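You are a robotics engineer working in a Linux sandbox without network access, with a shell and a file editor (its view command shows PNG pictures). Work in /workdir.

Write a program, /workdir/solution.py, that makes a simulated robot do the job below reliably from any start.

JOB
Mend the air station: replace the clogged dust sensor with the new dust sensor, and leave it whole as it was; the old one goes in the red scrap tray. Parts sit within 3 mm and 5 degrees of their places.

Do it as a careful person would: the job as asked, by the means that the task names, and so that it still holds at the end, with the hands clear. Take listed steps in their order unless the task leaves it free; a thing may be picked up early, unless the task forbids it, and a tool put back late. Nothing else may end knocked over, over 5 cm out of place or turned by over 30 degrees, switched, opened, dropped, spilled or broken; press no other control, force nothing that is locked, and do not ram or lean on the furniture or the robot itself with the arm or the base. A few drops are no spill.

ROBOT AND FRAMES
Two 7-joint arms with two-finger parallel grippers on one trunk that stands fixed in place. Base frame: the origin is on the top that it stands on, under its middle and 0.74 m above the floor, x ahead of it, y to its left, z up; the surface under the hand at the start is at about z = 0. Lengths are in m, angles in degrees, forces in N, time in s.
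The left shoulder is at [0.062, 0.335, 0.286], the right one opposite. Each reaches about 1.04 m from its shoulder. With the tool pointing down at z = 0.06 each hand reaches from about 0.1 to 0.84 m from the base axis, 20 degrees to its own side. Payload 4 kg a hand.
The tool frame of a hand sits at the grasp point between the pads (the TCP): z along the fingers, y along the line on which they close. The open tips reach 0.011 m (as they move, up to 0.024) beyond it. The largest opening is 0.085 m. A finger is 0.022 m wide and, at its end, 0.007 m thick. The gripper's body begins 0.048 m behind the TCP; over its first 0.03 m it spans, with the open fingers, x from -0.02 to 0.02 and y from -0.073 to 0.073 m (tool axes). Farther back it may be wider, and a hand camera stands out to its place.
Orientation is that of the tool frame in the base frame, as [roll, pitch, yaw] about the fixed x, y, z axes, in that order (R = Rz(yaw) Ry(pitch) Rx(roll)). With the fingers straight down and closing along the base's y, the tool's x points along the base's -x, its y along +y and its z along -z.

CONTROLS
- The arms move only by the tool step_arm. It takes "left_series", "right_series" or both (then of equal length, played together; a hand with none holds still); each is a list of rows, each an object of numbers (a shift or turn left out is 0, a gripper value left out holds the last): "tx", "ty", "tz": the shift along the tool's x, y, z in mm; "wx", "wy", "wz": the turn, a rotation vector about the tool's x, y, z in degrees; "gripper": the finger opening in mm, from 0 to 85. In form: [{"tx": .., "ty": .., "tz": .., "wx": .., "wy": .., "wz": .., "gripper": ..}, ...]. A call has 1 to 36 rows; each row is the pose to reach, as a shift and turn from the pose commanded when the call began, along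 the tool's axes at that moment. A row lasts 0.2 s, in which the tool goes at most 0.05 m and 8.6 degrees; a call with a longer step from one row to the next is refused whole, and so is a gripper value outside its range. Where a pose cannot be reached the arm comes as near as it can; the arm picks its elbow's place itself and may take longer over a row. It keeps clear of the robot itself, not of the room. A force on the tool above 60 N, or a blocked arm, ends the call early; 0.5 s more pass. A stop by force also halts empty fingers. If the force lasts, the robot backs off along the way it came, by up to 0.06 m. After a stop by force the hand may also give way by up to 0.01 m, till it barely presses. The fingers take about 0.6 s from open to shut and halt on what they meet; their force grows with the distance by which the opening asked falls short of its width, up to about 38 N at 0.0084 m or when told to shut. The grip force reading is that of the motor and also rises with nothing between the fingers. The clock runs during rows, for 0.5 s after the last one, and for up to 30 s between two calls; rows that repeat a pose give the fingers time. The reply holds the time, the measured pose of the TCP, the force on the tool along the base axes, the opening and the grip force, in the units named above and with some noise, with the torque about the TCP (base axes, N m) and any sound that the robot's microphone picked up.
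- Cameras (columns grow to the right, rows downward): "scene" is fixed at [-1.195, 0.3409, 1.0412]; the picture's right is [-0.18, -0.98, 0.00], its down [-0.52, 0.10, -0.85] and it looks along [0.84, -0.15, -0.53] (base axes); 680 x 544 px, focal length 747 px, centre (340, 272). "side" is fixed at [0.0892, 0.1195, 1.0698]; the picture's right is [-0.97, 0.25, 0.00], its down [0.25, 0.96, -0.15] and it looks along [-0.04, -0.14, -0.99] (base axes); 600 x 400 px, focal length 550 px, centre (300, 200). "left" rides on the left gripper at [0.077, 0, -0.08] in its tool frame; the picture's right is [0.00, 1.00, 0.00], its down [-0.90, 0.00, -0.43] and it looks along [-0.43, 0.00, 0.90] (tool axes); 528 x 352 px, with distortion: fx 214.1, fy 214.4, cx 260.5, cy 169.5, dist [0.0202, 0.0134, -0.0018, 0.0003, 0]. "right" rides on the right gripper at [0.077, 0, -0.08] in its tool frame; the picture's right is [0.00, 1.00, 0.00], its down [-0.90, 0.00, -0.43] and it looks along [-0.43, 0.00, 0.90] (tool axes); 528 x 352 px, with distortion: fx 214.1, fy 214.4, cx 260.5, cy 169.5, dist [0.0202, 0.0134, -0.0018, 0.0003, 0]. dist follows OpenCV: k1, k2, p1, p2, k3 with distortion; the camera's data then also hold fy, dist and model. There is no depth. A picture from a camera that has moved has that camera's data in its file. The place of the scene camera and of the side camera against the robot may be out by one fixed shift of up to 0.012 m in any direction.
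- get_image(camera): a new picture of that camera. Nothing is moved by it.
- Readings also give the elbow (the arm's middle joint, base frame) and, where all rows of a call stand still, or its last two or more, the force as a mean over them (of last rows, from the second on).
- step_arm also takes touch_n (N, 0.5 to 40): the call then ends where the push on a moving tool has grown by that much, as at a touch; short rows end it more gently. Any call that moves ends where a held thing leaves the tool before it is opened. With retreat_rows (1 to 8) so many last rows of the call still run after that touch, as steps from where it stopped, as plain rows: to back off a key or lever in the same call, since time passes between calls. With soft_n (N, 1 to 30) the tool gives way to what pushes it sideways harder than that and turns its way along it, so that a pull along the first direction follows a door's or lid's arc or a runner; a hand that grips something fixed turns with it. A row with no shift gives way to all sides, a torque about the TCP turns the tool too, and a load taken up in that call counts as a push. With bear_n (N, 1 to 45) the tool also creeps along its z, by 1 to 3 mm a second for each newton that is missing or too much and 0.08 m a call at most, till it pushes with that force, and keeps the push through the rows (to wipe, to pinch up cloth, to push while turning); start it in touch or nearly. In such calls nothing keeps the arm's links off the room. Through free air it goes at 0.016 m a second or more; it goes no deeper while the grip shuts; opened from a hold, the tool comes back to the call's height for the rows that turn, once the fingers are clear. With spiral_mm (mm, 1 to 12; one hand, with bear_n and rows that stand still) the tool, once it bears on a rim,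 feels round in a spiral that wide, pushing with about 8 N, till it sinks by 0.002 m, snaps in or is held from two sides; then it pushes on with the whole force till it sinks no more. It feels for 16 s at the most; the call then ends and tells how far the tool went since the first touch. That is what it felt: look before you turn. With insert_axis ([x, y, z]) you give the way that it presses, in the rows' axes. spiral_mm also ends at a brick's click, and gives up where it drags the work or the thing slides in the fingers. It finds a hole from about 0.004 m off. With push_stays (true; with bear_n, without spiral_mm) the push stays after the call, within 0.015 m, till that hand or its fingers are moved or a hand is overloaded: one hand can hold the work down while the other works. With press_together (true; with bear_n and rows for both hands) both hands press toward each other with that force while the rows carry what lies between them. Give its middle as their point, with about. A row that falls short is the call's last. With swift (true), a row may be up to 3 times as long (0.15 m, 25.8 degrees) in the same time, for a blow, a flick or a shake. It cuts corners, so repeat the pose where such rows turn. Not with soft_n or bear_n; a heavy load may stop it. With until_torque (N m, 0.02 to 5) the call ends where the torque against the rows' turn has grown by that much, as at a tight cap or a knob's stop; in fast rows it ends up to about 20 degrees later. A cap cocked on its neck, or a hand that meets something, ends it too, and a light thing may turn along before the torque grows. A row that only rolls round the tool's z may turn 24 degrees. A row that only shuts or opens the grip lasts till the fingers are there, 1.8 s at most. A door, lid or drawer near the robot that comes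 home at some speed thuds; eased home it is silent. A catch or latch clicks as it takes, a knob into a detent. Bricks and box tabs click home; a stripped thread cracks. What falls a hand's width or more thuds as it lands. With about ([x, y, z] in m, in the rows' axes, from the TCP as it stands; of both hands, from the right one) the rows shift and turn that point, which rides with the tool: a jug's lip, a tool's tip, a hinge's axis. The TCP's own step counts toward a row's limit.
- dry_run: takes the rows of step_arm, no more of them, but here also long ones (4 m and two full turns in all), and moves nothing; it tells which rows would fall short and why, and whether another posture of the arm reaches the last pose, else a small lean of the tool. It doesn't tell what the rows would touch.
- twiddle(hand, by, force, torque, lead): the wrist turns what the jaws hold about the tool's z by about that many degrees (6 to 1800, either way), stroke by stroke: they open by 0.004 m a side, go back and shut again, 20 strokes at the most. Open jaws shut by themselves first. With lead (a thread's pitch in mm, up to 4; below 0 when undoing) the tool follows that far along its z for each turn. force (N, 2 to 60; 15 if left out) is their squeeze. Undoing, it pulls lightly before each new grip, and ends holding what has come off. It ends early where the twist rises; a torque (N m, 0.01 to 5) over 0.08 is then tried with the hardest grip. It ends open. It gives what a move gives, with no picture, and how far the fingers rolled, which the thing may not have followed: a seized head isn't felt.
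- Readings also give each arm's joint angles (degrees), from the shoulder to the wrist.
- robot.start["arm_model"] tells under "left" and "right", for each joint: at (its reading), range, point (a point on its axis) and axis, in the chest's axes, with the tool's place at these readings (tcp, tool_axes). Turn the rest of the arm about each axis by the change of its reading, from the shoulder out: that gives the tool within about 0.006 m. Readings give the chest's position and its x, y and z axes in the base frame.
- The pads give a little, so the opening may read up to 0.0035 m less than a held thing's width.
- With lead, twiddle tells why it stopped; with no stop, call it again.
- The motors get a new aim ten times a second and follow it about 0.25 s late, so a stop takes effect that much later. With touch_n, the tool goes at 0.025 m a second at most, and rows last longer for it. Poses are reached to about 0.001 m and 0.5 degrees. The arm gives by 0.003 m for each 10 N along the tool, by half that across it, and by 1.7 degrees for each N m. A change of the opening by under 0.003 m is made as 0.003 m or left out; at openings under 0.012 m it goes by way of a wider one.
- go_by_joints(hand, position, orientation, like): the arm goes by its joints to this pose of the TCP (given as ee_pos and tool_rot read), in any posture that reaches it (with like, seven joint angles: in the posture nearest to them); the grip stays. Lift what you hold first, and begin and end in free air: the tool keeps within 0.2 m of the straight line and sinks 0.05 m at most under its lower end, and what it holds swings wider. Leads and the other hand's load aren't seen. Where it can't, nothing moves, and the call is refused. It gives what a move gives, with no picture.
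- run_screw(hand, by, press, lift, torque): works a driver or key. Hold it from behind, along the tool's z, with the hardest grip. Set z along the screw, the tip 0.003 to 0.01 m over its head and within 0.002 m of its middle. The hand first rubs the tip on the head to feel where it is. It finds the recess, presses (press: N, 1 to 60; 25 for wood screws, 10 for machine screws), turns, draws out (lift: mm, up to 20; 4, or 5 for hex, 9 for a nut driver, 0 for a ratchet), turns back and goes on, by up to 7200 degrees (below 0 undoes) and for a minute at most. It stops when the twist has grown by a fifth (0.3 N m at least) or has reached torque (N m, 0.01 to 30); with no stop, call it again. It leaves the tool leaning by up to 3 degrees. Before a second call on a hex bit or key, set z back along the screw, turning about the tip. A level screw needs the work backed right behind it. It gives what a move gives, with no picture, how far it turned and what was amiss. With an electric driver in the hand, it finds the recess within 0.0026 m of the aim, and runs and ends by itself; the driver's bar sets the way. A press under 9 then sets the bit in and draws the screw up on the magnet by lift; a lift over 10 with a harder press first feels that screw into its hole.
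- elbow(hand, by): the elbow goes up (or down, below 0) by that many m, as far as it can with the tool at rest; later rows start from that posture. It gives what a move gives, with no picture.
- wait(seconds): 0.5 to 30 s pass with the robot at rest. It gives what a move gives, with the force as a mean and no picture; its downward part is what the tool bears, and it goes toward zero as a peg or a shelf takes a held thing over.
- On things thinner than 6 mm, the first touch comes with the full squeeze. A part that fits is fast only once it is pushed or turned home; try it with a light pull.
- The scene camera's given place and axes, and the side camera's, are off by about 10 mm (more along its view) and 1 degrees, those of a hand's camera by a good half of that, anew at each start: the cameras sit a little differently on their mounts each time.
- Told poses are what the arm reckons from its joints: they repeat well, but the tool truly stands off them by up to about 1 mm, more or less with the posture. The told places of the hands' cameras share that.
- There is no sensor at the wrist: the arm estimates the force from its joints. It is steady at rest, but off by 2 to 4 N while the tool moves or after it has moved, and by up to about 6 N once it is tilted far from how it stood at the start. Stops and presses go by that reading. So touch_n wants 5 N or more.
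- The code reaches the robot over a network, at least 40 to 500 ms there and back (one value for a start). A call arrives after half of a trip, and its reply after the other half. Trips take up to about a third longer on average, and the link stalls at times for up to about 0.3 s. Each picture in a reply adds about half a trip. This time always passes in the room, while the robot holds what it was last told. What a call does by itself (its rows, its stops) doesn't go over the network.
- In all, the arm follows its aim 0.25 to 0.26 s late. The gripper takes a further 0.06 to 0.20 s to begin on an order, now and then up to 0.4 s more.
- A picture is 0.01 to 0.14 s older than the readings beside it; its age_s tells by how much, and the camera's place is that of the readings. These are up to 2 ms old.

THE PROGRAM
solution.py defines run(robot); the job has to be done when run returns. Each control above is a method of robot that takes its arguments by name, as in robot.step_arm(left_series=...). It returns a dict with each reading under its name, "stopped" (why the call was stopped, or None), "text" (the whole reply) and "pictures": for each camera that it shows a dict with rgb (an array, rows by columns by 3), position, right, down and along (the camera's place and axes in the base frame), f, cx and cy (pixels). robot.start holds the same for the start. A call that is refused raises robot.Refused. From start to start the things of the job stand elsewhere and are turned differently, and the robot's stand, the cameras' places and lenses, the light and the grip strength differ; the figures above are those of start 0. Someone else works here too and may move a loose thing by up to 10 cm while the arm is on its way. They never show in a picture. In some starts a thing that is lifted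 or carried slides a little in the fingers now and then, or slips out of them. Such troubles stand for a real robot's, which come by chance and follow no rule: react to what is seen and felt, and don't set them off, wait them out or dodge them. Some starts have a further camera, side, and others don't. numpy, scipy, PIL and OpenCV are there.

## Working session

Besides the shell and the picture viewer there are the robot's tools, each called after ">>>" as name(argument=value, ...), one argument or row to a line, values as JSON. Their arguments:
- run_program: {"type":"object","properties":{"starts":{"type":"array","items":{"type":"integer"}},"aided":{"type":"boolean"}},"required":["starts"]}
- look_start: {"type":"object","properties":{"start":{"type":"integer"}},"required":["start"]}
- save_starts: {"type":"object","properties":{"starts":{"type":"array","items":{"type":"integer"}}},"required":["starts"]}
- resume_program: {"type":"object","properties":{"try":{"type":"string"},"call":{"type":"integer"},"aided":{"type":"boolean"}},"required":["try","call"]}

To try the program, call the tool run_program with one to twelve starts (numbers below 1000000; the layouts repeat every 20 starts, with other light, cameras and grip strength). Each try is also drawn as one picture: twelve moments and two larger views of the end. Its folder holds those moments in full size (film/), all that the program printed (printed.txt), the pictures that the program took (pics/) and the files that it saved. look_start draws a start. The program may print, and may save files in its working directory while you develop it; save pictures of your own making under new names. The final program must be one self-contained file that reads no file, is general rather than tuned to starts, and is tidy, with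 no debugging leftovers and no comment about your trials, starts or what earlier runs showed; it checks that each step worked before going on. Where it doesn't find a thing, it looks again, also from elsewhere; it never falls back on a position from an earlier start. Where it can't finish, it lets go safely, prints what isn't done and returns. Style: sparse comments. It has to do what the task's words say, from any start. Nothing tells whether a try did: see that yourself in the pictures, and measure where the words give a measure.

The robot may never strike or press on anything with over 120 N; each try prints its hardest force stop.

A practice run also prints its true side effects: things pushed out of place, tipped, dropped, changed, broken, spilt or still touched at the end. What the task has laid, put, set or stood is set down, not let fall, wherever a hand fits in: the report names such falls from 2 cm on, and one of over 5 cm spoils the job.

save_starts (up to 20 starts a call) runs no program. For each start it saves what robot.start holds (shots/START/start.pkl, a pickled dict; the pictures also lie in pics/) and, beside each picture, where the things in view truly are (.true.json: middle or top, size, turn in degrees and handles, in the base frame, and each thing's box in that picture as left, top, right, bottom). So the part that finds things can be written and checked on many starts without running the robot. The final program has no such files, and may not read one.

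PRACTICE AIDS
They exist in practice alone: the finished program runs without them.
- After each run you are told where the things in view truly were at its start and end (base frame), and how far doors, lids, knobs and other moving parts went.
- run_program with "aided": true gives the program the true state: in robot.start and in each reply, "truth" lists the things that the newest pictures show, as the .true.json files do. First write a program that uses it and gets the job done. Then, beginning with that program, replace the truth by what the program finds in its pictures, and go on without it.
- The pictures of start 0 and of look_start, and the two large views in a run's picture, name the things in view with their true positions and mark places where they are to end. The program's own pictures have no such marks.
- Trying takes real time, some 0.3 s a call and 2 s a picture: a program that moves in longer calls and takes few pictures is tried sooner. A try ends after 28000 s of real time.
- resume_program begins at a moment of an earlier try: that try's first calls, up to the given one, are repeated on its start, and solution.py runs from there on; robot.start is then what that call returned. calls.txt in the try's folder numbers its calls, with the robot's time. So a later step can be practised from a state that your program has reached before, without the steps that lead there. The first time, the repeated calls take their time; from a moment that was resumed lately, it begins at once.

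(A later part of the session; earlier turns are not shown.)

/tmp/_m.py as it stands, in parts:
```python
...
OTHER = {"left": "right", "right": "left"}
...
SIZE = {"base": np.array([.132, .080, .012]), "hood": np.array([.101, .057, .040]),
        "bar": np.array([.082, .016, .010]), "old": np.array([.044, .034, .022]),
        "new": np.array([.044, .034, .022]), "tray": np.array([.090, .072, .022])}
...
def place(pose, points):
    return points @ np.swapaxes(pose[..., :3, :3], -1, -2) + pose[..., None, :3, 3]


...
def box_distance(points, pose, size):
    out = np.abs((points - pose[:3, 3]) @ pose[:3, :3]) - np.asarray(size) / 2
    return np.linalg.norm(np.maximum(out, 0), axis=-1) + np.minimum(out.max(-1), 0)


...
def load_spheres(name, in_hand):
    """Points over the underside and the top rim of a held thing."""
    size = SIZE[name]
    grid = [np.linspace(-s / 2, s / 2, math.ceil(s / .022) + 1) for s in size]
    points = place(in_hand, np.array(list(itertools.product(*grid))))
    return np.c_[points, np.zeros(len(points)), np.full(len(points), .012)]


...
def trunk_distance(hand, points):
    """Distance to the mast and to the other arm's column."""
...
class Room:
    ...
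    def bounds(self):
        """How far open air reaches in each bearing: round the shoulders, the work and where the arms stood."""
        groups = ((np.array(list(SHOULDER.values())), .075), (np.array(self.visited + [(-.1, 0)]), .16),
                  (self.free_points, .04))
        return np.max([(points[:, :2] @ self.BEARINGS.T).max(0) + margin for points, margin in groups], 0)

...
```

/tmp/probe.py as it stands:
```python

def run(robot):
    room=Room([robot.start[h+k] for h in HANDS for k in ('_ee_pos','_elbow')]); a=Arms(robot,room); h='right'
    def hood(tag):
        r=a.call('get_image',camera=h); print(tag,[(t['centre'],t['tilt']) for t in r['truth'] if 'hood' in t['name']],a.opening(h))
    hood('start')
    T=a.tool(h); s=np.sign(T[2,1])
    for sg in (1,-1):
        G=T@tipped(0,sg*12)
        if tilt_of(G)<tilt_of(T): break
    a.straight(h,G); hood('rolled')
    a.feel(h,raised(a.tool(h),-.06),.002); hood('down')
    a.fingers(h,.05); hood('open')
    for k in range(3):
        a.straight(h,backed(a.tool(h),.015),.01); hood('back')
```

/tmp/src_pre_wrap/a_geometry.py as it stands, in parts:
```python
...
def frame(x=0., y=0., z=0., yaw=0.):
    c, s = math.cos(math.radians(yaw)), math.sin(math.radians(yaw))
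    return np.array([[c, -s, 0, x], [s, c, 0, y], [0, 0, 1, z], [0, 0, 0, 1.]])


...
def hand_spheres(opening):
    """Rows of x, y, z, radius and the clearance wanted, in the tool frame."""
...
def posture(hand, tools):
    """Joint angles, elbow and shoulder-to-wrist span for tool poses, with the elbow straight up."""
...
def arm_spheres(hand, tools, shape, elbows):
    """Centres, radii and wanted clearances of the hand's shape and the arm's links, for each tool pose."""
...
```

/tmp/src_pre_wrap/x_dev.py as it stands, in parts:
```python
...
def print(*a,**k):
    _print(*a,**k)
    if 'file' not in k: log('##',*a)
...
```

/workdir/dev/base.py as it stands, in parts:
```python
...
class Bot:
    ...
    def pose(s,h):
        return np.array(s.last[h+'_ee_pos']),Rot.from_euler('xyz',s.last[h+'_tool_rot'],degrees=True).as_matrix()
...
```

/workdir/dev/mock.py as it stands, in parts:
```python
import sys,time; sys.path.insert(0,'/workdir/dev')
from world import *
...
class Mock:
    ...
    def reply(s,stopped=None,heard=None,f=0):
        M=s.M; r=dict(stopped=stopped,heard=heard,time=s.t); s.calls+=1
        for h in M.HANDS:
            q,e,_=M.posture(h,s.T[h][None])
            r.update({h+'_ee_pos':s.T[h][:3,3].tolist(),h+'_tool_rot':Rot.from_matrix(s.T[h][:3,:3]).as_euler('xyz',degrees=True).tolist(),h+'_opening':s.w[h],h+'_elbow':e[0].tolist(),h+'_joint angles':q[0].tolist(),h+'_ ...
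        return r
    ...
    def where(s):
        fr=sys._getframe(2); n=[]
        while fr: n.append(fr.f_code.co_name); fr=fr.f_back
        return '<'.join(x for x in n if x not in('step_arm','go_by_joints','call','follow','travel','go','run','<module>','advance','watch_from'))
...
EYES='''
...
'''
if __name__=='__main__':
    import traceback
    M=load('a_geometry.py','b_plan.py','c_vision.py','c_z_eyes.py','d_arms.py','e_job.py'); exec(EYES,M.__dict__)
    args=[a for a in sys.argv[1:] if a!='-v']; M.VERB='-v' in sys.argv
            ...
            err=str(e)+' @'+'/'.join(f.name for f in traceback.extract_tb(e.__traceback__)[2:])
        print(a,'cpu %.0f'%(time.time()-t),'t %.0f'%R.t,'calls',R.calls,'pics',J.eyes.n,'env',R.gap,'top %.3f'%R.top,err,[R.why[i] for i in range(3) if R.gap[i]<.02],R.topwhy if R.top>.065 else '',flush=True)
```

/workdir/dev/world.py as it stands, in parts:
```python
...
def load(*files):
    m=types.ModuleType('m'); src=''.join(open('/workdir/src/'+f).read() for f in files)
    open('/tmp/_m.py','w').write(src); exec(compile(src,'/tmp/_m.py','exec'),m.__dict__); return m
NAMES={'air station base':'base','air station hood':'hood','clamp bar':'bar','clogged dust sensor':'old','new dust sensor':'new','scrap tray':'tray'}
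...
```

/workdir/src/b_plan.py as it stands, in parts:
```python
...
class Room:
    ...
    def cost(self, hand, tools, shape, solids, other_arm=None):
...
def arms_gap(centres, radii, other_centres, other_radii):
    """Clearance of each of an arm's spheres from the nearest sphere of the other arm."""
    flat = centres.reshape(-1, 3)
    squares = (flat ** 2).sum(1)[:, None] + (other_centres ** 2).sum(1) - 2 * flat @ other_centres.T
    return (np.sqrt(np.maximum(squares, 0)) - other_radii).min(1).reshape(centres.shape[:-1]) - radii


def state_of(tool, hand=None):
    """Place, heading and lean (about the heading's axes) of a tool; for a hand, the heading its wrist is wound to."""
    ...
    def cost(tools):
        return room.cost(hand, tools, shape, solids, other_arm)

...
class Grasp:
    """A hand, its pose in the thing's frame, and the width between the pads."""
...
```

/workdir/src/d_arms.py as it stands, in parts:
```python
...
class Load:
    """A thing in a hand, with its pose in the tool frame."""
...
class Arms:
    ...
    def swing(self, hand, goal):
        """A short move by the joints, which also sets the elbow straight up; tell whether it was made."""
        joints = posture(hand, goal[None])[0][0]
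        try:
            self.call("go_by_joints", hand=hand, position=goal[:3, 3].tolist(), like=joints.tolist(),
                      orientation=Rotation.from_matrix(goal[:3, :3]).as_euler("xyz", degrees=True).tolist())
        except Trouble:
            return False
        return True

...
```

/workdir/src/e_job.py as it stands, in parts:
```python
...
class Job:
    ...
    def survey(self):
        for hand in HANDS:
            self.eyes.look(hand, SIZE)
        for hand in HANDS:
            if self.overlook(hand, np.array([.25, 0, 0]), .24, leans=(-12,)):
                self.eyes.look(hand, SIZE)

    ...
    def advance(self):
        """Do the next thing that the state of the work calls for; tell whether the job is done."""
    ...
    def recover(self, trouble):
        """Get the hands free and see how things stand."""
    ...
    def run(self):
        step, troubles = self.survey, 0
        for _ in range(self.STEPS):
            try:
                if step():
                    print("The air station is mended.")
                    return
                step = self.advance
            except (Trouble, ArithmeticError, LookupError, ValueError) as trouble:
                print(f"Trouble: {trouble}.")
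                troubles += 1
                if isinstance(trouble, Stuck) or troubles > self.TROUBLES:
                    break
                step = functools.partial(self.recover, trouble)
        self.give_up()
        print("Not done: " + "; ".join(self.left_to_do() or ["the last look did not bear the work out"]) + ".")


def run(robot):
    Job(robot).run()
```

View /workdir/runs/042_start31401/pics/203_scene.png

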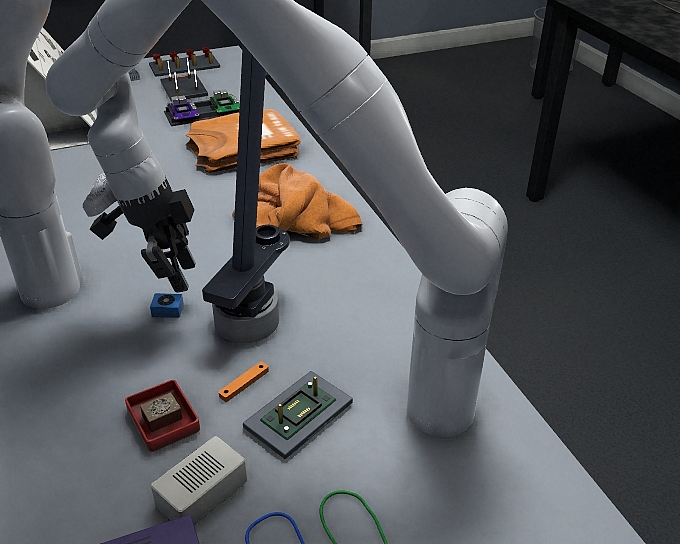

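```bash
cd /workdir && cp dev/probe.py solution.py && cat solution.py
```

```text
import pickle
def run(robot):
    s=robot.start
    print(s.get('text'))
    for cam in ('scene','side','left','right'):
        try: robot.get_image(camera=cam)
        except Exception as e: print(cam,e)
```

>>> resume_program(
  try="040_start31400",
  call=169,
)

```text
start 31400: the program ran to its end; ended at 299 s after 4 calls; force stops 0; side effects: as sensor is still touched; picture: runs/043_start31400/film.png
truly, at the start (base frame, m): air station base middle [0.125, 0.154, 0.024], turned -109.0 degrees; new dust sensor middle [0.074, -0.073, 0.011], turned 53.0 degrees; air station hood middle [0.125, 0.154, 0.032], turned -109.0 degrees; red scrap tray top [0.192, -0.022, 0.004], turned -148.0 degrees; orange power switch middle [0.47, 0.207, 0.089], slid to 0.0 (shut 0.0, open 0.016); red plug middle [0.413, 0.458, 0.006], turned 135.0 degrees; red plug middle [0.444, 0.427, 0.006], turned 135.0 degrees; yellow plug middle [0.476, 0.394, 0.006], turned 135.0 degrees; green plug middle [0.341, 0.386, 0.006], turned -45.0 degrees; yellow plug middle [0.507, 0.363, 0.006], turned 135.0 degrees; green plug middle [0.372, 0.355, 0.006], turned -45.0 degrees; blue plug middle [0.405, 0.323, 0.006], turned -45.0 degrees; blue plug middle [0.436, 0.292, 0.006], turned -45.0 degrees; blue patch lead middle [0.331, 0.218, 0.003]; scrap tray middle [0.192, -0.022, 0.011], turned -148.0 degrees; patch chart middle [0.674, 0.125, 0.187], turned -135.0 degrees
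truly, at the end (base frame, m): air station base middle [0.125, 0.154, 0.024], turned -109.0 degrees; new dust sensor middle [0.153, -0.09, 0.054], turned 25.0 degrees; clamp bar middle [0.24, 0.1, 0.005], turned -19.0 degrees; air station hood middle [0.32, -0.039, 0.02], turned -109.0 degrees; clogged dust sensor middle [0.192, -0.022, 0.015], turned -87.0 degrees; red scrap tray top [0.192, -0.022, 0.004], turned -148.0 degrees; scrap tray middle [0.192, -0.022, 0.011], turned -148.0 degrees; blue patch lead middle [0.331, 0.218, 0.003]; green patch lead middle [0.268, 0.282, 0.003]; orange power switch middle [0.47, 0.207, 0.089], slid to 0.0 (shut 0.0, open 0.016)
truly, parts that move: orange power switch slides from 0 (shut) to 16 (open) mm: 0 at the start, 0 to 0 on the way, 0 at the end
time: 297.8
left_ee_pos: [0.154, -0.0917, 0.0757]
left_tool_rot: [179.9, 8.0, -64.6]
left_wrist_force: [-0.1, -0.4, -0.9]
left_moment: [0.03, -0.09, 0.02]
left_opening: 0.0439
left_gripper_force: 37.3
left_joint angles: [71.2, 39.0, -7.3, 98.9, 3.6, 50.2, -15.2]
left_elbow: [0.1499, 0.0821, 0.613]
left hand out of reach, approached as far as the arm can: row 1 (row 1: the arm would meet the other arm; short by 0.018 m and 6.0 degrees)
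right_ee_pos: [0.2646, -0.1248, 0.1801]
right_tool_rot: [180.0, -0.1, 45.0]
right_wrist_force: [-1.6, 1.1, -0.7]
right_moment: [-0.22, -0.05, -0.04]
right_opening: 0.0436
right_gripper_force: 0.2
right_joint angles: [44.4, 7.9, -0.4, 124.7, 0.1, 47.2, 0.0]
right_elbow: [0.105, -0.2931, 0.7031]
left joints allow a turn about the tool's z of: [0.0, -40.0]
chest position: [0.0001, -0.0001, 0.2858]
chest axes: [[1.0, 0.0, 0.0], [0.0, 1.0, 0.0], [0.0, 0.0, 1.0]]
```

```bash
cd /workdir && cp /tmp/final_v1.py solution.py && export OMP_NUM_THREADS=1 OPENBLAS_NUM_THREADS=1 && cat > /tmp/a.py <<'E'
import sys; sys.path.insert(0,'dev')
from world import *
from scipy.spatial.transform import Rotation as Rot
M=load('a_geometry.py','b_plan.py')
def P(p,r):
    T=M.frame(*p); T[:3,:3]=Rot.from_euler('xyz',r,degrees=True).as_matrix(); return T
L=P([0.154, -0.0917, 0.0757],[179.9, 8.0, -64.6]); R=P([0.2646, -0.1248, 0.1801],[180.0, -0.1, 45.0])
sh=M.hand_spheres(.044)
cl,rl,_=M.arm_spheres('left',L[None],sh,np.array([[0.1499, 0.0821, 0.613]]))
cr,rr,_=M.arm_spheres('right',R[None],sh,np.array([[0.105, -0.2931, 0.7031]]))
D=np.linalg.norm(cl[0][:,None]-cr[0][None],axis=-1)-rl[:,None]-rr[None]
for k in np.argsort(D.ravel())[:10]:
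    i,j=divmod(k,len(rr)); print(round(D[i,j],4),i,sh[i] if i<len(sh) else i-len(sh),j,sh[j] if j<len(sh) else j-len(sh))
E
python /tmp/a.py; grep -l "would meet the other" runs/*/trace.txt runs/*/log.txt 2>/dev/null | head -30; cat src/x_dev.py
```

```text
-0.0044 67 [ 0.     0.    -0.31   0.048  0.025] 65 [ 0.     0.    -0.2    0.048  0.025]
0.0001 68 0 66 [ 0.     0.    -0.255  0.048  0.025]
0.0021 65 [ 0.     0.    -0.2    0.048  0.025] 26 [ 0.     -0.0497 -0.085   0.019   0.01  ]
0.005 66 [ 0.     0.    -0.255  0.048  0.025] 64 [ 0.     0.    -0.155  0.042  0.015]
0.0074 65 [ 0.     0.    -0.2    0.048  0.025] 60 [-0.04   0.    -0.103  0.024  0.012]
0.0086 65 [ 0.     0.    -0.2    0.048  0.025] 25 [ 0.     -0.0497 -0.062   0.019   0.01  ]
0.0089 66 [ 0.     0.    -0.255  0.048  0.025] 63 [ 0.     0.    -0.12   0.042  0.015]
0.0094 67 [ 0.     0.    -0.31   0.048  0.025] 66 [ 0.     0.    -0.255  0.048  0.025]
0.0094 64 [ 0.     0.    -0.155  0.042  0.015] 25 [ 0.     -0.0497 -0.062   0.019   0.01  ]
0.0107 68 0 65 [ 0.     0.    -0.2    0.048  0.025]
runs/023_start312/trace.txt
runs/023_start319/trace.txt
runs/025_start312/trace.txt
runs/025_start319/trace.txt
runs/030_start607/trace.txt


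import pickle, time, traceback, sys
np.set_printoptions(suppress=True, linewidth=200, legacy='1.25')
def log(*a):
    with open('log.txt','a') as f: print(*a,file=f)
_print=print
def print(*a,**k):
    _print(*a,**k)
    if 'file' not in k: log('##',*a)
TN={'air station base':'base','air station hood':'hood','clamp bar':'bar','clogged dust sensor':'old','new dust sensor':'new','scrap tray':'tray'}
_call=Arms.call
def _traced(s,control,**kw):
    rep=_call(s,control,**kw)
    s.count=getattr(s,'count',0)+1; s.last=rep
    h=kw.get('hand') or kw.get('camera') or ('left' if 'left_series' in kw else 'right')
    with open('trace.txt','a') as f:
        if control=='get_image': print(s.count,'image',h,file=f)
        else:
            rows=kw.get(h+'_series')
            extra=[l[:260] for l in rep['text'].split('\n') if not l.startswith(('left_','right_','time','chest')) and 'allow a turn' not in l]
            fr=sys._getframe(1); names=[]
            while fr and len(names)<5: names.append(fr.f_code.co_name); fr=fr.f_back
            print(s.count,rep.get('time'),'<'.join(n for n in names if n not in('follow','call')),h,rows and len(rows),rep[h+'_ee_pos'],rep[h+'_tool_rot'],'F',rep[h+'_wrist_force'],'op',rep[h+'_opening'],rep[h+'_gripper_force'],'oF',rep[OTHER[h]+'_wrist_force'],extra or '',file=f)
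    return rep
Arms.call=_traced
_snap=Eyes.snap
def _snapped(s,hand):
    s.n=getattr(s,'n',0)+1
    pose,on,doubt,mount,missing=dict(s.room.pose),dict(s.on),s.doubt.copy(),dict(s.mount),set(s.missing)
    _snap(s,hand); rep=s.arms.last; L=s.arms.load; s.truth={}; s.notes=[]
    fr=sys._getframe(1); names=[]
    while fr and len(names)<4: names.append(fr.f_code.co_name); fr=fr.f_back
    s.tag='<'.join(n for n in names if n not in('look','_looked','see','_look_at_load'))
    for t in rep.get('truth') or []:
        if t['name'] in TN: s.truth[TN[t['name']]]=t
    pickle.dump(dict(pic=rep['pictures'][hand],hand=hand,tag=s.tag,readings={k:v for k,v in s.arms.readings.items() if k!='pictures'},truth=rep.get('truth'),pose=pose,on=on,doubt=doubt,mount=mount,missing=missing,
        load=L and (L.hand,L.name,L.width,L.pose)),open('p%02d.pkl'%s.n,'wb'))
Eyes.snap=_snapped
_absorb=Eyes.absorb
def _absorbed(s,n,f):
    s.notes.append('%s s%.2f v%.2f c%.2f x%.0f'%(n,f.support,f.share,f.colour,s.surprise(n,f)[2])); _absorb(s,n,f)
Eyes.absorb=_absorbed
def _report(s,names,extra=''):
    o='  p%d c%d %s %s | '%(s.n,s.arms.count,s.hand[0],s.tag)+'; '.join(s.notes)
    for n in dict.fromkeys(names+([s.arms.load.name] if s.arms.load else [])):
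        if n in s.truth:
            t=s.truth[n]; p=s.room.pose[n]; e=p[:3,3]-t['centre']+[0,0,.018*(n=='base')]
            o+=' |%s %s %.1f t%s'%(n,np.round(1000*e,1),wrap(yaw_of(p)-t['yaw'],180),t.get('tilt'))
    log(o,'u%.1f'%(1000*s.unsure(s.hand)),extra,s.missing or '')
_look=Eyes.look
def _looked(s,hand,wanted=()):
    c=s.changes; t=time.process_time(); r=_look(s,hand,wanted); t=time.process_time()-t
    _report(s,list(wanted)[:1],('CHANGE ' if s.changes!=c else '')+('%.1fs'%t if t>1 else '')); return r
Eyes.look=_looked
_lal=Eyes.look_at_load
def _look_at_load(s): _lal(s); _report(s,[])
Eyes.look_at_load=_look_at_load
def run(robot):
    try: Job(robot).run()
    except Exception: traceback.print_exc(file=sys.stdout)
```

```bash
cd /workdir && cp dev/probe.py solution.py
```

```text
(no output)
```

>>> resume_program(
  try="040_start31400",
  call=166,
)

```text
start 31400: the program ran to its end; ended at 273 s after 4 calls; force stops 0; side effects: as sensor is still touched; picture: runs/044_start31400/film.png
truly, at the start (base frame, m): air station base middle [0.125, 0.154, 0.024], turned -109.0 degrees; new dust sensor middle [0.074, -0.073, 0.011], turned 53.0 degrees; air station hood middle [0.125, 0.154, 0.032], turned -109.0 degrees; red scrap tray top [0.192, -0.022, 0.004], turned -148.0 degrees; orange power switch middle [0.47, 0.207, 0.089], slid to 0.0 (shut 0.0, open 0.016); red plug middle [0.413, 0.458, 0.006], turned 135.0 degrees; red plug middle [0.444, 0.427, 0.006], turned 135.0 degrees; yellow plug middle [0.476, 0.394, 0.006], turned 135.0 degrees; green plug middle [0.341, 0.386, 0.006], turned -45.0 degrees; yellow plug middle [0.507, 0.363, 0.006], turned 135.0 degrees; green plug middle [0.372, 0.355, 0.006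], turned -45.0 degrees; blue plug middle [0.405, 0.323, 0.006], turned -45.0 degrees; blue plug middle [0.436, 0.292, 0.006], turned -45.0 degrees; blue patch lead middle [0.331, 0.218, 0.003]; scrap tray middle [0.192, -0.022, 0.011], turned -148.0 degrees; patch chart middle [0.674, 0.125, 0.187], turned -135.0 degrees
truly, at the end (base frame, m): air station base middle [0.125, 0.154, 0.024], turned -109.0 degrees; new dust sensor middle [0.074, -0.074, 0.054], turned 53.0 degrees; clamp bar middle [0.24, 0.1, 0.005], turned -19.0 degrees; air station hood middle [0.32, -0.039, 0.02], turned -109.0 degrees; clogged dust sensor middle [0.192, -0.022, 0.015], turned -87.0 degrees; red scrap tray top [0.192, -0.022, 0.004], turned -148.0 degrees; scrap tray middle [0.192, -0.022, 0.011], turned -148.0 degrees; blue patch lead middle [0.331, 0.218, 0.003]; orange power switch middle [0.47, 0.207, 0.089], slid to 0.0 (shut 0.0, open 0.016); green patch lead middle [0.268, 0.282, 0.003]; orange t-shirt middle [-0.344, -0.1, 0.026], its own corners (two of the hem, then the upper outer ends) [[-0.351, -0.082, 0.001], [-0.368, -0.148, 0.001], [-0.378, -0.189, 0.005], [-0.339, -0.002, 0.001]], the middle of its top edge [-0.425, -0.182, 0.001], 24% lying open
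truly, parts that move: orange power switch slides from 0 (shut) to 16 (open) mm: 0 at the start, 0 to 0 on the way, 0 at the end
time: 272.1
left_ee_pos: [0.0753, -0.0749, 0.0758]
left_tool_rot: [180.0, 8.1, -37.1]
left_wrist_force: [0.7, 0.1, -1.2]
left_moment: [0.05, 0.02, 0.03]
left_opening: 0.0439
left_gripper_force: 37.3
left_joint angles: [81.5, 35.1, -2.4, 107.1, -6.5, 43.6, -41.5]
left_elbow: [0.1009, 0.0921, 0.63]
right_ee_pos: [0.2646, -0.1248, 0.1801]
right_tool_rot: [180.0, -0.1, 45.0]
right_wrist_force: [-1.6, 1.1, -0.8]
right_moment: [-0.23, -0.04, -0.02]
right_opening: 0.0436
right_gripper_force: 0.2
right_joint angles: [44.4, 7.9, -0.4, 124.7, 0.1, 47.2, 0.0]
right_elbow: [0.105, -0.2931, 0.7031]
left joints allow a turn about the tool's z of: [280.0, -160.0]
chest position: [0.0001, -0.0001, 0.2858]
chest axes: [[1.0, 0.0, 0.0], [0.0, 1.0, 0.0], [0.0, 0.0, 1.0]]
```

```bash
cd /workdir && cp /tmp/final_v1.py solution.py; grep -h "would meet the other" runs/*/trace.txt | cut -c1-330
```

```text
875 1842.7 travel<_dropping<go<watch_from right 5 [0.0269, 0.2071, 0.1926] [-178.5, -24.1, 73.1] F [0.4, -1.0, 0.7] op 0.0851 0.1 oF [1.0, 2.1, 0.6] ['right hand out of reach, approached as far as the arm can: row 5 (row 5: the arm would meet the other arm; short by 0.004 m and 3.0 degrees)']
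893 1871.1 travel<_dropping<go<watch_from right 8 [-0.0264, 0.2964, 0.2872] [179.3, -14.9, 62.5] F [-1.0, 0.2, -0.2] op 0.0851 0.1 oF [-0.8, -0.7, -0.6] ['right hand out of reach, approached as far as the arm can: row 2 (row 2: the arm would meet the other arm; short by 0.009 m and 2.0 degrees)']
1010 2102.8 travel<_dropping<make_room<go left 4 [-0.0727, 0.6523, 0.1802] [-179.9, 0.1, 76.1] F [0.5, -0.3, -0.2] op 0.0847 0.1 oF [0.6, -0.1, 0.3] ['left hand out of reach, approached as far as the arm can: row 1 (row 1: the arm would meet the other arm; short by 0.019 m and 7.0 degrees)']
495 1028.3 travel<_dropping<go<watch_from right 4 [0.1659, 0.2467, 0.1282] [-179.1, 1.2, 36.6] F [-0.1, 0.5, 0.0] op 0.0731 0.1 oF [-0.3, -0.2, -0.8] ['right hand out of reach, approached as far as the arm can: row 3 (row 3: the arm would meet the other arm; short by 0.005 m and 2.0 degrees)']
468 790.0 travel<_dropping<go<watch_from right 5 [0.2233, 0.2766, 0.1098] [-178.1, -24.0, 126.9] F [-2.2, -1.3, -0.3] op 0.0733 0.0 oF [-1.2, 0.1, -0.2] ['right hand out of reach, approached as far as the arm can: row 3 (row 3: the arm would meet the other arm; short by 0.004 m and 6.0 degrees)']
478 806.4 travel<_dropping<go<watch_from right 9 [0.2288, 0.2741, 0.1116] [-178.0, -25.5, 128.3] F [-1.5, 0.0, 0.6] op 0.0733 0.0 oF [-0.6, -0.7, -0.1] ['right hand out of reach, approached as far as the arm can: row 1 (row 1: the arm would meet the other arm; short by 0.006 m and 2.0 degrees)']
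478 806.5 travel<_dropping<go<watch_from right 5 [0.193, 0.2638, 0.1089] [180.0, 0.0, 52.3] F [3.2, 0.1, -0.2] op 0.0853 0.0 oF [-0.5, 0.7, 2.0] ['right hand out of reach, approached as far as the arm can: row 4 (row 4: the arm would meet the other arm; short by 0.006 m and 7.0 degrees)']
480 808.3 travel<_dropping<go<watch_from right 2 [0.1931, 0.2638, 0.109] [-179.9, 0.0, 52.3] F [3.1, 0.1, -0.1] op 0.0853 0.1 oF [-0.4, 0.7, 2.2] ['right hand out of reach, approached as far as the arm can: row 1 (row 1: the arm would meet the other arm; short by 0.006 m and 7.0 degrees)']
482 810.1 travel<_dropping<go<watch_from right 2 [0.1931, 0.2639, 0.109] [-179.9, 0.0, 52.3] F [3.1, 0.0, -0.2] op 0.0853 0.0 oF [-0.5, 0.7, 2.0] ['right hand out of reach, approached as far as the arm can: row 1 (row 1: the arm would meet the other arm; short by 0.006 m and 7.0 degrees)']
484 811.9 travel<_dropping<go<watch_from right 2 [0.1931, 0.2638, 0.109] [-179.9, 0.0, 52.3] F [3.1, 0.0, -0.3] op 0.0853 0.1 oF [-0.6, 0.6, 2.0] ['right hand out of reach, approached as far as the arm can: row 1 (row 1: the arm would meet the other arm; short by 0.006 m and 7.0 degrees)']
486 813.7 travel<_dropping<go<watch_from right 2 [0.1931, 0.2638, 0.109] [-179.9, 0.0, 52.3] F [3.2, 0.0, -0.2] op 0.0853 0.0 oF [-0.4, 0.7, 2.2] ['right hand out of reach, approached as far as the arm can: row 1 (row 1: the arm would meet the other arm; short by 0.006 m and 7.0 degrees)']
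488 815.5 travel<_dropping<go<watch_from right 2 [0.1931, 0.2639, 0.109] [-179.9, 0.0, 52.3] F [3.2, 0.0, -0.1] op 0.0853 0.1 oF [-0.6, 0.7, 2.2] ['right hand out of reach, approached as far as the arm can: row 1 (row 1: the arm would meet the other arm; short by 0.006 m and 7.0 degrees)']
490 817.4 travel<_dropping<go<watch_from right 2 [0.1931, 0.2638, 0.109] [-179.9, 0.0, 52.3] F [3.3, -0.1, -0.2] op 0.0853 0.0 oF [-0.4, 0.9, 2.3] ['right hand out of reach, approached as far as the arm can: row 1 (row 1: the arm would meet the other arm; short by 0.006 m and 7.0 degrees)']
492 819.2 travel<_dropping<go<watch_from right 2 [0.1931, 0.2638, 0.109] [-179.9, 0.0, 52.3] F [3.2, 0.0, -0.1] op 0.0853 0.0 oF [-0.5, 0.6, 2.2] ['right hand out of reach, approached as far as the arm can: row 1 (row 1: the arm would meet the other arm; short by 0.006 m and 7.0 degrees)']
494 821.0 travel<_dropping<go<watch_from right 2 [0.1931, 0.2638, 0.109] [-179.9, 0.0, 52.3] F [3.3, 0.0, -0.2] op 0.0853 0.0 oF [-0.5, 0.8, 2.2] ['right hand out of reach, approached as far as the arm can: row 1 (row 1: the arm would meet the other arm; short by 0.006 m and 7.0 degrees)']
496 822.9 travel<_dropping<go<watch_from right 2 [0.1931, 0.2639, 0.109] [-179.9, 0.0, 52.3] F [3.3, 0.0, -0.2] op 0.0853 0.0 oF [-0.5, 0.8, 2.2] ['right hand out of reach, approached as far as the arm can: row 1 (row 1: the arm would meet the other arm; short by 0.006 m and 7.0 degrees)']
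498 824.7 travel<_dropping<go<watch_from right 2 [0.1931, 0.2638, 0.109] [-179.9, 0.0, 52.3] F [3.4, -0.1, -0.2] op 0.0853 0.0 oF [-0.4, 0.8, 2.1] ['right hand out of reach, approached as far as the arm can: row 1 (row 1: the arm would meet the other arm; short by 0.006 m and 7.0 degrees)']
500 826.5 travel<_dropping<go<watch_from right 2 [0.1931, 0.2638, 0.109] [-179.9, 0.0, 52.3] F [3.2, 0.0, 0.0] op 0.0853 0.1 oF [-0.6, 0.7, 2.1] ['right hand out of reach, approached as far as the arm can: row 1 (row 1: the arm would meet the other arm; short by 0.006 m and 7.0 degrees)']
502 828.3 travel<_dropping<go<watch_from right 2 [0.1931, 0.2638, 0.109] [-179.9, 0.0, 52.3] F [3.2, 0.1, -0.1] op 0.0853 0.2 oF [-0.5, 0.7, 2.2] ['right hand out of reach, approached as far as the arm can: row 1 (row 1: the arm would meet the other arm; short by 0.006 m and 7.0 degrees)']
504 830.1 travel<_dropping<go<watch_from right 2 [0.1931, 0.2638, 0.109] [-179.9, 0.0, 52.3] F [3.2, 0.1, -0.1] op 0.0853 0.1 oF [-0.5, 0.7, 2.1] ['right hand out of reach, approached as far as the arm can: row 1 (row 1: the arm would meet the other arm; short by 0.006 m and 7.0 degrees)']
506 831.9 travel<_dropping<go<watch_from right 2 [0.1931, 0.2638, 0.109] [-179.9, 0.0, 52.3] F [3.2, 0.0, -0.1] op 0.0853 0.0 oF [-0.6, 0.7, 2.0] ['right hand out of reach, approached as far as the arm can: row 1 (row 1: the arm would meet the other arm; short by 0.006 m and 7.0 degrees)']
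12 494.7 straight<run<<module><_run_code right 2 [0.2122, 0.0039, 0.073] [-119.7, 0.0, 147.6] F [-0.2, -5.2, 0.3] op 0.05 0.1 oF [1.0, -0.4, -0.1] ['right hand out of reach, approached as far as the arm can: row 2 (row 2: the arm would meet the other arm; short by 0.005 m and 0.0 degrees)']
13 495.8 straight<run<<module><_run_code right 1 [0.2121, 0.0039, 0.073] [-119.7, 0.0, 147.6] F [0.0, -4.6, -0.1] op 0.05 0.0 oF [1.1, -0.3, 0.0] ['right hand out of reach, approached as far as the arm can: row 1 (row 1: the arm would meet the other arm; short by 0.005 m and 0.0 degrees)']
14 496.9 straight<run<<module><_run_code right 1 [0.2121, 0.0039, 0.073] [-119.7, 0.0, 147.6] F [-0.1, -4.4, -0.3] op 0.05 0.1 oF [1.0, -0.3, -0.1] ['right hand out of reach, approached as far as the arm can: row 1 (row 1: the arm would meet the other arm; short by 0.005 m and 0.0 degrees)']
```

```bash
cd /workdir && export OMP_NUM_THREADS=1 OPENBLAS_NUM_THREADS=1 && cat > /tmp/case400.py <<'E'
import sys; sys.path.insert(0,'/workdir/dev')
from mock import *
M=load('a_geometry.py','b_plan.py','c_vision.py','c_z_eyes.py','d_arms.py','e_job.py'); exec(EYES,M.__dict__); M.VERB=True
def P(p,r):
    T=M.frame(*p); T[:3,:3]=Rot.from_euler('xyz',r,degrees=True).as_matrix(); return T
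R=Mock(M,0); J=M.Job(R); J.survey(); J.calibrated={'left','right'}
R.T['left']=P([0.0753, -0.0749, 0.0758],[180.0, 8.1, -37.1]); R.T['right']=P([0.2646, -0.1248, 0.1801],[180.0, -0.1, 45.0]); R.w={'left':.044,'right':.0436}
R.P.update(new=M.frame(.074,-.074,.054,53),bar=M.frame(.24,.1,.005,-19),hood=M.frame(.32,-.039,.02,-109),old=M.frame(.192,-.022,.015,-87))
J.room.pose.update({k:v.copy() for k,v in R.P.items()}); J.arms.readings.update(R.reply())
J.eyes.on.clear(); J.eyes.on['old']='tray'; J.arms.latched=False; R.popped=True
g=M.Grasp('left','new',np.linalg.inv(R.P['new'])@R.T['left'],.044); J.arms.load=M.Load(g,None)
R.held=('left','new',np.linalg.inv(R.T['left'])@R.P['new'])
R.gap=np.ones(3)
_route=M.route
def route(room,hand,start,goal,shape,solids,other,*a,**k):
    t=time.time(); w=_route(room,hand,start,goal,shape,solids,other,*a,**k)
    c=lambda x: np.round(room.cost(hand,x,shape,solids,other),1)
    gap=None
    if w:
        W=np.array(w); ce,r,_=M.arm_spheres(hand,W,shape,M.posture(hand,W)[1]); gap=M.arms_gap(ce,r,*other).min().round(3)
    print('route',hand,np.round(M.state_of(start),2),np.round(M.state_of(goal),2),'ends',c([start,goal]),'way',w and (len(w),c(w).max()),'armgap',gap,'%.1fs'%(time.time()-t))
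    return w
M.route=route
for i in range(4):
    try: J.advance()
    except M.Trouble as e: print('trouble',e); J.recover(e)
print(R.gap,R.why)
E
python /tmp/case400.py
```

```text
route left [ 0.08 -0.07  0.08 -0.65 -0.    0.14] [ 0.07 -0.08  0.08 -0.65 -0.    0.14] ends [0. 0.] way (2, np.float64(0.0)) armgap 0.042 0.0s
route right [ 0.26 -0.12  0.18  0.79 -0.   -0.  ] [ 0.33 -0.06  0.25  1.66  0.    0.  ] ends [0. 0.] way (9, np.float64(0.0)) armgap 0.049 0.0s
route left [ 0.07 -0.08  0.08 -0.65 -0.    0.14] [ 0.1  -0.1   0.08 -0.65 -0.    0.14] ends [0. 0.] way (4, np.float64(0.0)) armgap 0.091 0.0s
set down new -0.0
transfer new base 0.9 ('right', np.float64(0.034), 8)
route left [ 0.1  -0.1   0.08 -0.65 -0.    0.14] [0.34 0.25 0.18 0.61 0.   0.  ] ends [0. 0.] way (29, np.float64(0.1)) armgap 0.028 0.1s
route right [ 0.33 -0.06  0.25  1.66  0.    0.  ] [ 0.09 -0.12  0.13  0.93  0.    0.14] ends [0. 0.] way (15, np.float64(0.0)) armgap 0.172 0.0s
route right [ 0.09 -0.12  0.13  0.93  0.    0.14] [ 0.1  -0.1   0.08  0.93  0.    0.14] ends [0. 0.] way (4, np.float64(0.0)) armgap 0.261 0.0s
route right [ 0.1  -0.1   0.08  0.93  0.    0.14] [ 0.11  0.12  0.09  1.24 -0.    0.14] ends [0. 0.] way (15, np.float64(0.4)) armgap 0.077 0.2s
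route right [0.11 0.12 0.09 1.24 0.   0.14] [ 0.13  0.16  0.09  1.24 -0.    0.14] ends [0. 0.] way (4, np.float64(0.0)) armgap 0.045 0.0s
seat new 0 0 [0. 0. 0.] [-0. -0.  0.] 0.0 7 True
transfer bar base 1.6 ('right', np.float64(0.016), 8)
route right [0.13 0.16 0.09 1.24 0.   0.14] [ 0.26  0.09  0.08  2.81 -0.    0.14] ends [0. 0.] way (19, np.float64(0.0)) armgap 0.043 0.0s
route right [ 0.26  0.09  0.08  2.81 -0.    0.14] [ 0.24  0.1   0.07  2.81 -0.    0.14] ends [0. 0.] way (3, np.float64(0.0)) armgap 0.081 0.0s
[0.018 0.109 0.113] {0: ('right', 'reach<transfer', [0.26, 0.09, 0.1]), 1: ('right', 'fingers<reach<transfer', [0.33, -0.06, 0.25]), 2: ('right', 'swing<make_room<hover<put', [0.3, -0.09, 0.22])}
```

```bash
cd /workdir && export OMP_NUM_THREADS=1 OPENBLAS_NUM_THREADS=1 && sed -i "s/M.Load(g,None)/M.Load(g,'base')/" /tmp/case400.py && python /tmp/case400.py; ls runs/040_start31400/pics | head -80 | tr '\n' ' '; grep -n "" runs/040_start31400/calls.txt | sed -n 140,156p
```

```text
route right [ 0.26 -0.12  0.18  0.79 -0.   -0.  ] [ 0.24 -0.01  0.24  0.35  0.    0.  ] ends [0. 0.] way (8, np.float64(0.0)) armgap 0.03 0.0s
trouble found no way to put the new sensor down
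route right [ 0.24 -0.01  0.24  0.35  0.    0.  ] [ 0.14 -0.08  0.24  1.25  0.    0.  ] ends [   0.  2248.7] way (9, np.float64(2248.7)) armgap -0.061 0.0s
trouble found no way to put the new sensor down
route right [ 0.14 -0.08  0.24  1.25  0.    0.  ] [ 0.33 -0.06  0.34  0.79  0.    0.  ] ends [2.2487e+03 3.0000e-01] way (12, np.float64(1678.7)) armgap -0.044 0.0s
route left [ 0.08 -0.07  0.08 -0.65 -0.    0.14] [ 0.07 -0.08  0.08 -0.65 -0.    0.14] ends [0. 0.] way (2, np.float64(0.0)) armgap 0.118 0.0s
route left [ 0.07 -0.08  0.08 -0.65 -0.    0.14] [ 0.1  -0.1   0.08 -0.65 -0.    0.14] ends [0. 0.] way (4, np.float64(0.0)) armgap 0.093 0.0s
set down new -0.0
transfer new base 0.9 ('right', np.float64(0.034), 8)
route left [ 0.1  -0.1   0.08 -0.65 -0.    0.14] [ 0.34  0.25  0.18 -0.26  0.    0.  ] ends [0. 0.] way (28, np.float64(0.0)) armgap 0.028 0.0s
route right [ 0.33 -0.06  0.34  0.79  0.    0.  ] [ 0.09 -0.12  0.13  0.93  0.    0.14] ends [0.3 0. ] way (18, np.float64(0.1)) armgap 0.185 0.0s
route right [ 0.09 -0.12  0.13  0.93  0.    0.14] [ 0.1  -0.1   0.08  0.93  0.    0.14] ends [0. 0.] way (4, np.float64(0.0)) armgap 0.251 0.0s
[0.066 0.095 0.104] {0: ('left', 'make_room<reach<transfer', [0.23, 0.09, 0.16]), 1: ('right', 'swing<make_room<hover<put', [0.33, -0.06, 0.34]), 2: ('right', 'fingers<reach<transfer', [0.33, -0.06, 0.34])}
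000_left.json 000_left.png 000_right.json 000_right.png 000_scene.json 000_scene.png 000_side.json 000_side.png 001_left.json 001_left.png 002_right.json 002_right.png 021_left.json 021_left.png 034_right.json 034_right.png 038_right.json 038_right.png 043_right.json 043_right.png 050_right.json 050_right.png 058_right.json 058_right.png 061_right.json 061_right.png 064_right.json 064_right.png 092_right.json 092_right.png 096_right.json 096_right.png 098_right.json 098_right.png 104_right.json 104_right.png 109_right.json 109_right.png 111_right.json 111_right.png 118_right.json 118_right.png 126_right.json 126_right.png 128_right.json 128_right.png 134_right.json 134_right.png 142_right.json 142_right.png 144_right.json 144_right.png 151_right.json 151_right.png 153_right.json 153_right.png 155_right.json 155_right.png 161_right.json 161_right.png 169_left.json 169_left.png 172_left.json 172_left.png 177_left.json 177_left.png 181_left.json 181_left.png 184_left.json 184_left.png 190_left.json 190_left.png 192_left.json 192_left.png 231_left.json 231_left.png 234_left.json 234_left.png 240_left.json 240_left.png 140:140 236.1 s get_image
141:141 238.2 s go_by_joints
142:142 239.5 s go_by_joints
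143:143 239.7 s get_image
144:144 241.9 s go_by_joints
145:145 243.7 s go_by_joints
146:146 244.6 s go_by_joints
147:147 244.7 s get_image
148:148 246.9 s go_by_joints
149:149 248.8 s go_by_joints
150:150 250.0 s go_by_joints
151:151 250.2 s get_image
152:152 252.3 s go_by_joints
153:153 253.7 s go_by_joints
154:154 253.9 s get_image
155:155 255.6 s step_arm
156:156 256.8 s go_by_joints
```

```bash
cd /workdir && export OMP_NUM_THREADS=1 OPENBLAS_NUM_THREADS=1 && cp -r src src_v1 && cat > dev/mock2.py <<'E'
"""Layouts with the new sensor (or tray) moved by up to 10 cm; notes wall gap, reach beyond bounds, gap between arms."""
import sys,os; sys.path.insert(0,'/workdir/dev')
from mock import *
SRC=os.environ.get('SRC','src')
class Mock2(Mock):
    def __init__(s,M,layout,seed):
        super().__init__(M,layout); s.beyond=(-1,); s.arm=(1,); s.J=None
        g=np.random.default_rng(1000*layout+seed)
        for n in (['new'] if seed%3 else ['new','tray']) if seed else []:
            for _ in range(500):
                a=g.uniform(0,2*np.pi); d=g.uniform(.05,.1); p=M.frame(d*np.cos(a),d*np.sin(a))@s.P[n]@M.frame(yaw=g.uniform(-40,40))
                pts=M.place(p,M.load_spheres(n,np.eye(4))[:,:3])
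                ok=M.trunk_distance('left',pts).min()>.025 and M.trunk_distance('right',pts).min()>.025 and M.box_distance(pts,*s.env['panel']).min()>.03 and p[0,3]>.0
                for m in ('base','new','tray'):
                    if m!=n: ok&=M.box_distance(pts,s.P[m],M.SIZE[m]).min()>.025
                if ok: s.P[n]=p; break
    def note(s,h,T):
        super().note(h,T); M=s.M
        def sph(h,T):
            c,r,_=M.arm_spheres(h,T[None],M.hand_spheres(s.w[h]),M.posture(h,T[None])[1]); return c[0],r
        c,r=sph(h,T); room=s.J.room
        b=((c[:,:2]@room.BEARINGS.T-room.bounds()).max(-1)+r).max()
        if b>s.beyond[0] and len(room.visited)>1: s.beyond=(round(float(b),3),h,s.where().replace('note<',''))
        a=M.arms_gap(c,r,*sph(M.OTHER[h],s.T[M.OTHER[h]])).min()
        if a<s.arm[0]: s.arm=(round(float(a),3),h,s.where().replace('note<',''))
if __name__=='__main__':
    import io,contextlib
    M=load(*['../'+SRC+'/'+f for f in ('a_geometry.py','b_plan.py','c_vision.py','c_z_eyes.py','d_arms.py','e_job.py')]); exec(EYES,M.__dict__)
    args=[a for a in sys.argv[1:] if a!='-v']; M.VERB='-v' in sys.argv
    for a in args:
        L,seed=a.split(':'); R=Mock2(M,int(L),int(seed)); t=time.time(); J=R.J=M.Job(R); out=io.StringIO()
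        with contextlib.redirect_stdout(sys.stdout if M.VERB else out): J.run()
        o=out.getvalue().replace('The air station is mended.\n','OK').replace('\n',' ').replace('Trouble: ','')[-200:]
        print(a,'cpu %.0f'%(time.time()-t),'t %.0f'%R.t,'env',R.gap,'beyond',R.beyond if R.beyond[0]>.035 else R.beyond[0],'arm',R.arm if R.arm[0]<.008 else R.arm[0],[R.why[i] for i in range(3) if R.gap[i]<.01] or '',o,flush=True)
E
cat > dev/allmock2.sh <<'E'
#!/bin/sh
# usage: allmock2.sh outfile seeds...
export OMP_NUM_THREADS=1 OPENBLAS_NUM_THREADS=1; out=$1; shift; cd /workdir
A=""; B=""
for s in "$@"; do for l in 0 2 4 6 8 10 12 14 16 18; do A="$A $l:$s"; B="$B $((l+1)):$s"; done; done
python dev/mock2.py $A > $out.a 2>&1 & python dev/mock2.py $B > $out.b 2>&1; wait; cat $out.a $out.b | sort -t: -k1,1n -k2,2n > $out
E
sed -i "s#open('/tmp/_m.py','w').write(src); exec(compile(src,'/tmp/_m.py','exec')#open('/tmp/_m.py','w').write(src); exec(compile(src,'/tmp/_m.py','exec')#" dev/world.py
SRC=src_v1 timeout 570 sh dev/allmock2.sh /tmp/m_old 0 1 2 3; cat /tmp/m_old.a /tmp/m_old.b | cut -c1-250
```

```text
0:0 cpu 11 t 315 env [0.033 0.091 0.093] beyond (0.046, 'left', 'swing<overlook<survey') arm 0.014  OK
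2:0 cpu 16 t 289 env [0.024 0.11  0.062] beyond 0.013 arm 0.013  OK
4:0 cpu 11 t 249 env [0.053 0.143 0.157] beyond 0.02 arm 0.017  OK
6:0 cpu 12 t 247 env [0.025 0.153 0.152] beyond 0.007 arm 0.016  OK
8:0 cpu 13 t 252 env [0.036 0.128 0.191] beyond 0.011 arm 0.016  OK
10:0 cpu 14 t 273 env [0.039 0.098 0.105] beyond 0.014 arm 0.018  OK
12:0 cpu 12 t 251 env [0.021 0.133 0.13 ] beyond 0.028 arm 0.009  OK
14:0 cpu 14 t 242 env [0.054 0.205 0.137] beyond 0.023 arm 0.019  OK
16:0 cpu 14 t 268 env [0.004 0.121 0.107] beyond 0.01 arm 0.016 [('left', 'note<feel<reach<transfer', [0.41, 0.05, 0.04])] OK
18:0 cpu 16 t 323 env [0.044 0.127 0.147] beyond 0.003 arm 0.015  OK
0:1 cpu 9 t 252 env [0.033 0.091 0.093] beyond (0.046, 'left', 'swing<overlook<survey') arm 0.014  OK
2:1 cpu 18 t 304 env [0.029 0.11  0.06 ] beyond 0.023 arm 0.013  OK
4:1 cpu 11 t 230 env [0.053 0.1   0.09 ] beyond 0.02 arm 0.018  OK
6:1 cpu 13 t 249 env [0.041 0.171 0.126] beyond 0.007 arm 0.016  OK
8:1 cpu 10 t 247 env [0.034 0.187 0.157] beyond 0.001 arm 0.018  OK
10:1 cpu 16 t 251 env [0.035 0.098 0.105] beyond 0.014 arm 0.018  OK
12:1 cpu 13 t 239 env [0.021 0.117 0.106] beyond 0.028 arm 0.009  OK
14:1 cpu 18 t 250 env [0.054 0.205 0.137] beyond 0.023 arm 0.019  OK
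16:1 cpu 15 t 252 env [0.026 0.17  0.157] beyond 0.007 arm 0.018  OK
18:1 cpu 18 t 298 env [0.044 0.127 0.147] beyond 0.003 arm 0.015  OK
0:2 cpu 8 t 267 env [0.033 0.091 0.093] beyond (0.196, 'left', 'make_room<hover<put') arm 0.014  OK
2:2 cpu 18 t 291 env [0.029 0.11  0.062] beyond 0.021 arm 0.013  OK
4:2 cpu 12 t 242 env [0.053 0.143 0.167] beyond 0.02 arm 0.017  OK
6:2 cpu 12 t 252 env [0.046 0.171 0.152] beyond 0.012 arm 0.016  OK
8:2 cpu 13 t 255 env [0.034 0.144 0.211] beyond 0.011 arm 0.016  OK
10:2 cpu 15 t 273 env [0.039 0.098 0.105] beyond 0.014 arm 0.018  OK
12:2 cpu 11 t 244 env [0.021 0.137 0.076] beyond 0.028 arm 0.009  OK
14:2 cpu 16 t 245 env [0.054 0.205 0.137] beyond 0.023 arm 0.019  OK
16:2 cpu 15 t 267 env [0.023 0.107 0.107] beyond 0.01 arm 0.016  OK
18:2 cpu 16 t 301 env [0.044 0.125 0.137] beyond 0.011 arm 0.015  OK
0:3 cpu 10 t 299 env [0.034 0.074 0.087] beyond (0.046, 'left', 'swing<overlook<survey') arm 0.014  OK
2:3 cpu 13 t 269 env [0.029 0.105 0.029] beyond 0.017 arm 0.019  OK
4:3 cpu 11 t 227 env [0.042 0.1   0.109] beyond 0.02 arm 0.018  OK
6:3 cpu 11 t 248 env [0.046 0.137 0.099] beyond 0.007 arm 0.016  OK
8:3 cpu 11 t 255 env [0.022 0.152 0.157] beyond 0.007 arm 0.018  OK
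10:3 cpu 15 t 265 env [0.035 0.111 0.094] beyond 0.023 arm 0.018  OK
12:3 cpu 13 t 244 env [0.021 0.143 0.149] beyond 0.028 arm 0.009  OK
14:3 cpu 16 t 249 env [0.054 0.134 0.131] beyond 0.023 arm 0.019  OK
16:3 cpu 16 t 270 env [0.037 0.105 0.107] beyond 0.01 arm 0.016  OK
18:3 cpu 18 t 288 env [0.034 0.127 0.137] beyond 0.017 arm 0.015  OK
1:0 cpu 12 t 268 env [0.024 0.131 0.1  ] beyond 0.032 arm 0.019  OK
3:0 cpu 16 t 261 env [0.039 0.128 0.113] beyond 0.014 arm 0.011  OK
5:0 cpu 14 t 267 env [0.05  0.085 0.013] beyond 0.01 arm 0.017  OK
7:0 cpu 17 t 285 env [0.048 0.118 0.094] beyond 0.025 arm 0.019  OK
9:0 cpu 11 t 265 env [0.014 0.097 0.05 ] beyond (0.036, 'left', 'swing<overlook<survey') arm 0.023  OK
11:0 cpu 10 t 238 env [0.028 0.099 0.203] beyond 0.023 arm (0.003, 'right', 'feel<open_station')  OK
13:0 cpu 15 t 247 env [0.016 0.113 0.151] beyond 0.017 arm (0.003, 'right', 'feel<open_station')  OK
15:0 cpu 11 t 254 env [0.032 0.131 0.14 ] beyond 0.03 arm 0.019  OK
17:0 cpu 12 t 282 env [0.039 0.138 0.137] beyond 0.026 arm 0.018  OK
19:0 cpu 11 t 240 env [0.024 0.146 0.124] beyond 0.029 arm (0.003, 'left', 'feel<open_station')  OK
1:1 cpu 13 t 310 env [0.024 0.12  0.1  ] beyond 0.032 arm 0.019  OK
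3:1 cpu 16 t 286 env [0.039 0.128 0.113] beyond 0.014 arm 0.011  OK
5:1 cpu 15 t 274 env [0.05  0.085 0.013] beyond 0.01 arm 0.017  OK
7:1 cpu 15 t 288 env [0.048 0.118 0.073] beyond 0.014 arm 0.019  OK
9:1 cpu 13 t 264 env [0.014 0.097 0.05 ] beyond (0.036, 'left', 'swing<overlook<survey') arm 0.023  OK
11:1 cpu 12 t 239 env [0.009 0.099 0.149] beyond 0.023 arm (0.003, 'right', 'feel<open_station') [('left', 'note<feel<reach<transfer', [0.34, 0.02, 0.03])] OK
13:1 cpu 16 t 247 env [0.016 0.113 0.151] beyond 0.017 arm (0.003, 'right', 'feel<open_station')  OK
15:1 cpu 17 t 311 env [0.032 0.102 0.13 ] beyond 0.03 arm 0.019  OK
17:1 cpu 11 t 286 env [0.039 0.146 0.094] beyond 0.026 arm 0.013  OK
19:1 cpu 13 t 239 env [0.024 0.146 0.124] beyond 0.029 arm (0.003, 'left', 'feel<open_station')  OK
1:2 cpu 11 t 266 env [0.024 0.131 0.1  ] beyond 0.032 arm 0.019  OK
3:2 cpu 18 t 285 env [0.039 0.128 0.113] beyond 0.014 arm 0.011  OK
5:2 cpu 17 t 285 env [0.024 0.085 0.013] beyond 0.013 arm 0.017  OK
7:2 cpu 16 t 289 env [0.048 0.118 0.094] beyond 0.014 arm 0.019  OK
9:2 cpu 14 t 264 env [0.014 0.097 0.05 ] beyond (0.036, 'left', 'swing<overlook<survey') arm 0.023  OK
11:2 cpu 11 t 245 env [0.03  0.099 0.183] beyond 0.023 arm (0.003, 'right', 'feel<open_station')  OK
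13:2 cpu 16 t 256 env [0.016 0.113 0.151] beyond 0.017 arm (0.003, 'right', 'feel<open_station')  OK
15:2 cpu 14 t 275 env [0.032 0.131 0.14 ] beyond 0.03 arm 0.019  OK
17:2 cpu 11 t 267 env [0.039 0.138 0.133] beyond 0.026 arm 0.018  OK
19:2 cpu 12 t 241 env [0.024 0.146 0.124] beyond 0.029 arm (0.003, 'left', 'feel<open_station')  OK
1:3 cpu 12 t 268 env [0.031 0.123 0.1  ] beyond 0.032 arm 0.019  OK
3:3 cpu 13 t 271 env [0.066 0.103 0.113] beyond 0.011 arm 0.018  OK
5:3 cpu 15 t 256 env [0.037 0.075 0.013] beyond 0.01 arm 0.017  OK
7:3 cpu 15 t 281 env [0.026 0.098 0.086] beyond 0.009 arm 0.019  OK
9:3 cpu 12 t 259 env [0.025 0.099 0.05 ] beyond (0.036, 'left', 'swing<overlook<survey') arm 0.023  OK
11:3 cpu 13 t 244 env [0.064 0.099 0.162] beyond 0.023 arm (0.003, 'right', 'feel<open_station')  OK
13:3 cpu 15 t 248 env [0.016 0.136 0.18 ] beyond 0.017 arm (0.003, 'right', 'feel<open_station')  OK
15:3 cpu 14 t 251 env [0.052 0.144 0.086] beyond 0.03 arm 0.019  OK
17:3 cpu 11 t 273 env [0.035 0.13  0.08 ] beyond 0.026 arm 0.013  OK
19:3 cpu 14 t 247 env [0.034 0.115 0.052] beyond 0.029 arm (0.003, 'left', 'feel<open_station')  OK
```

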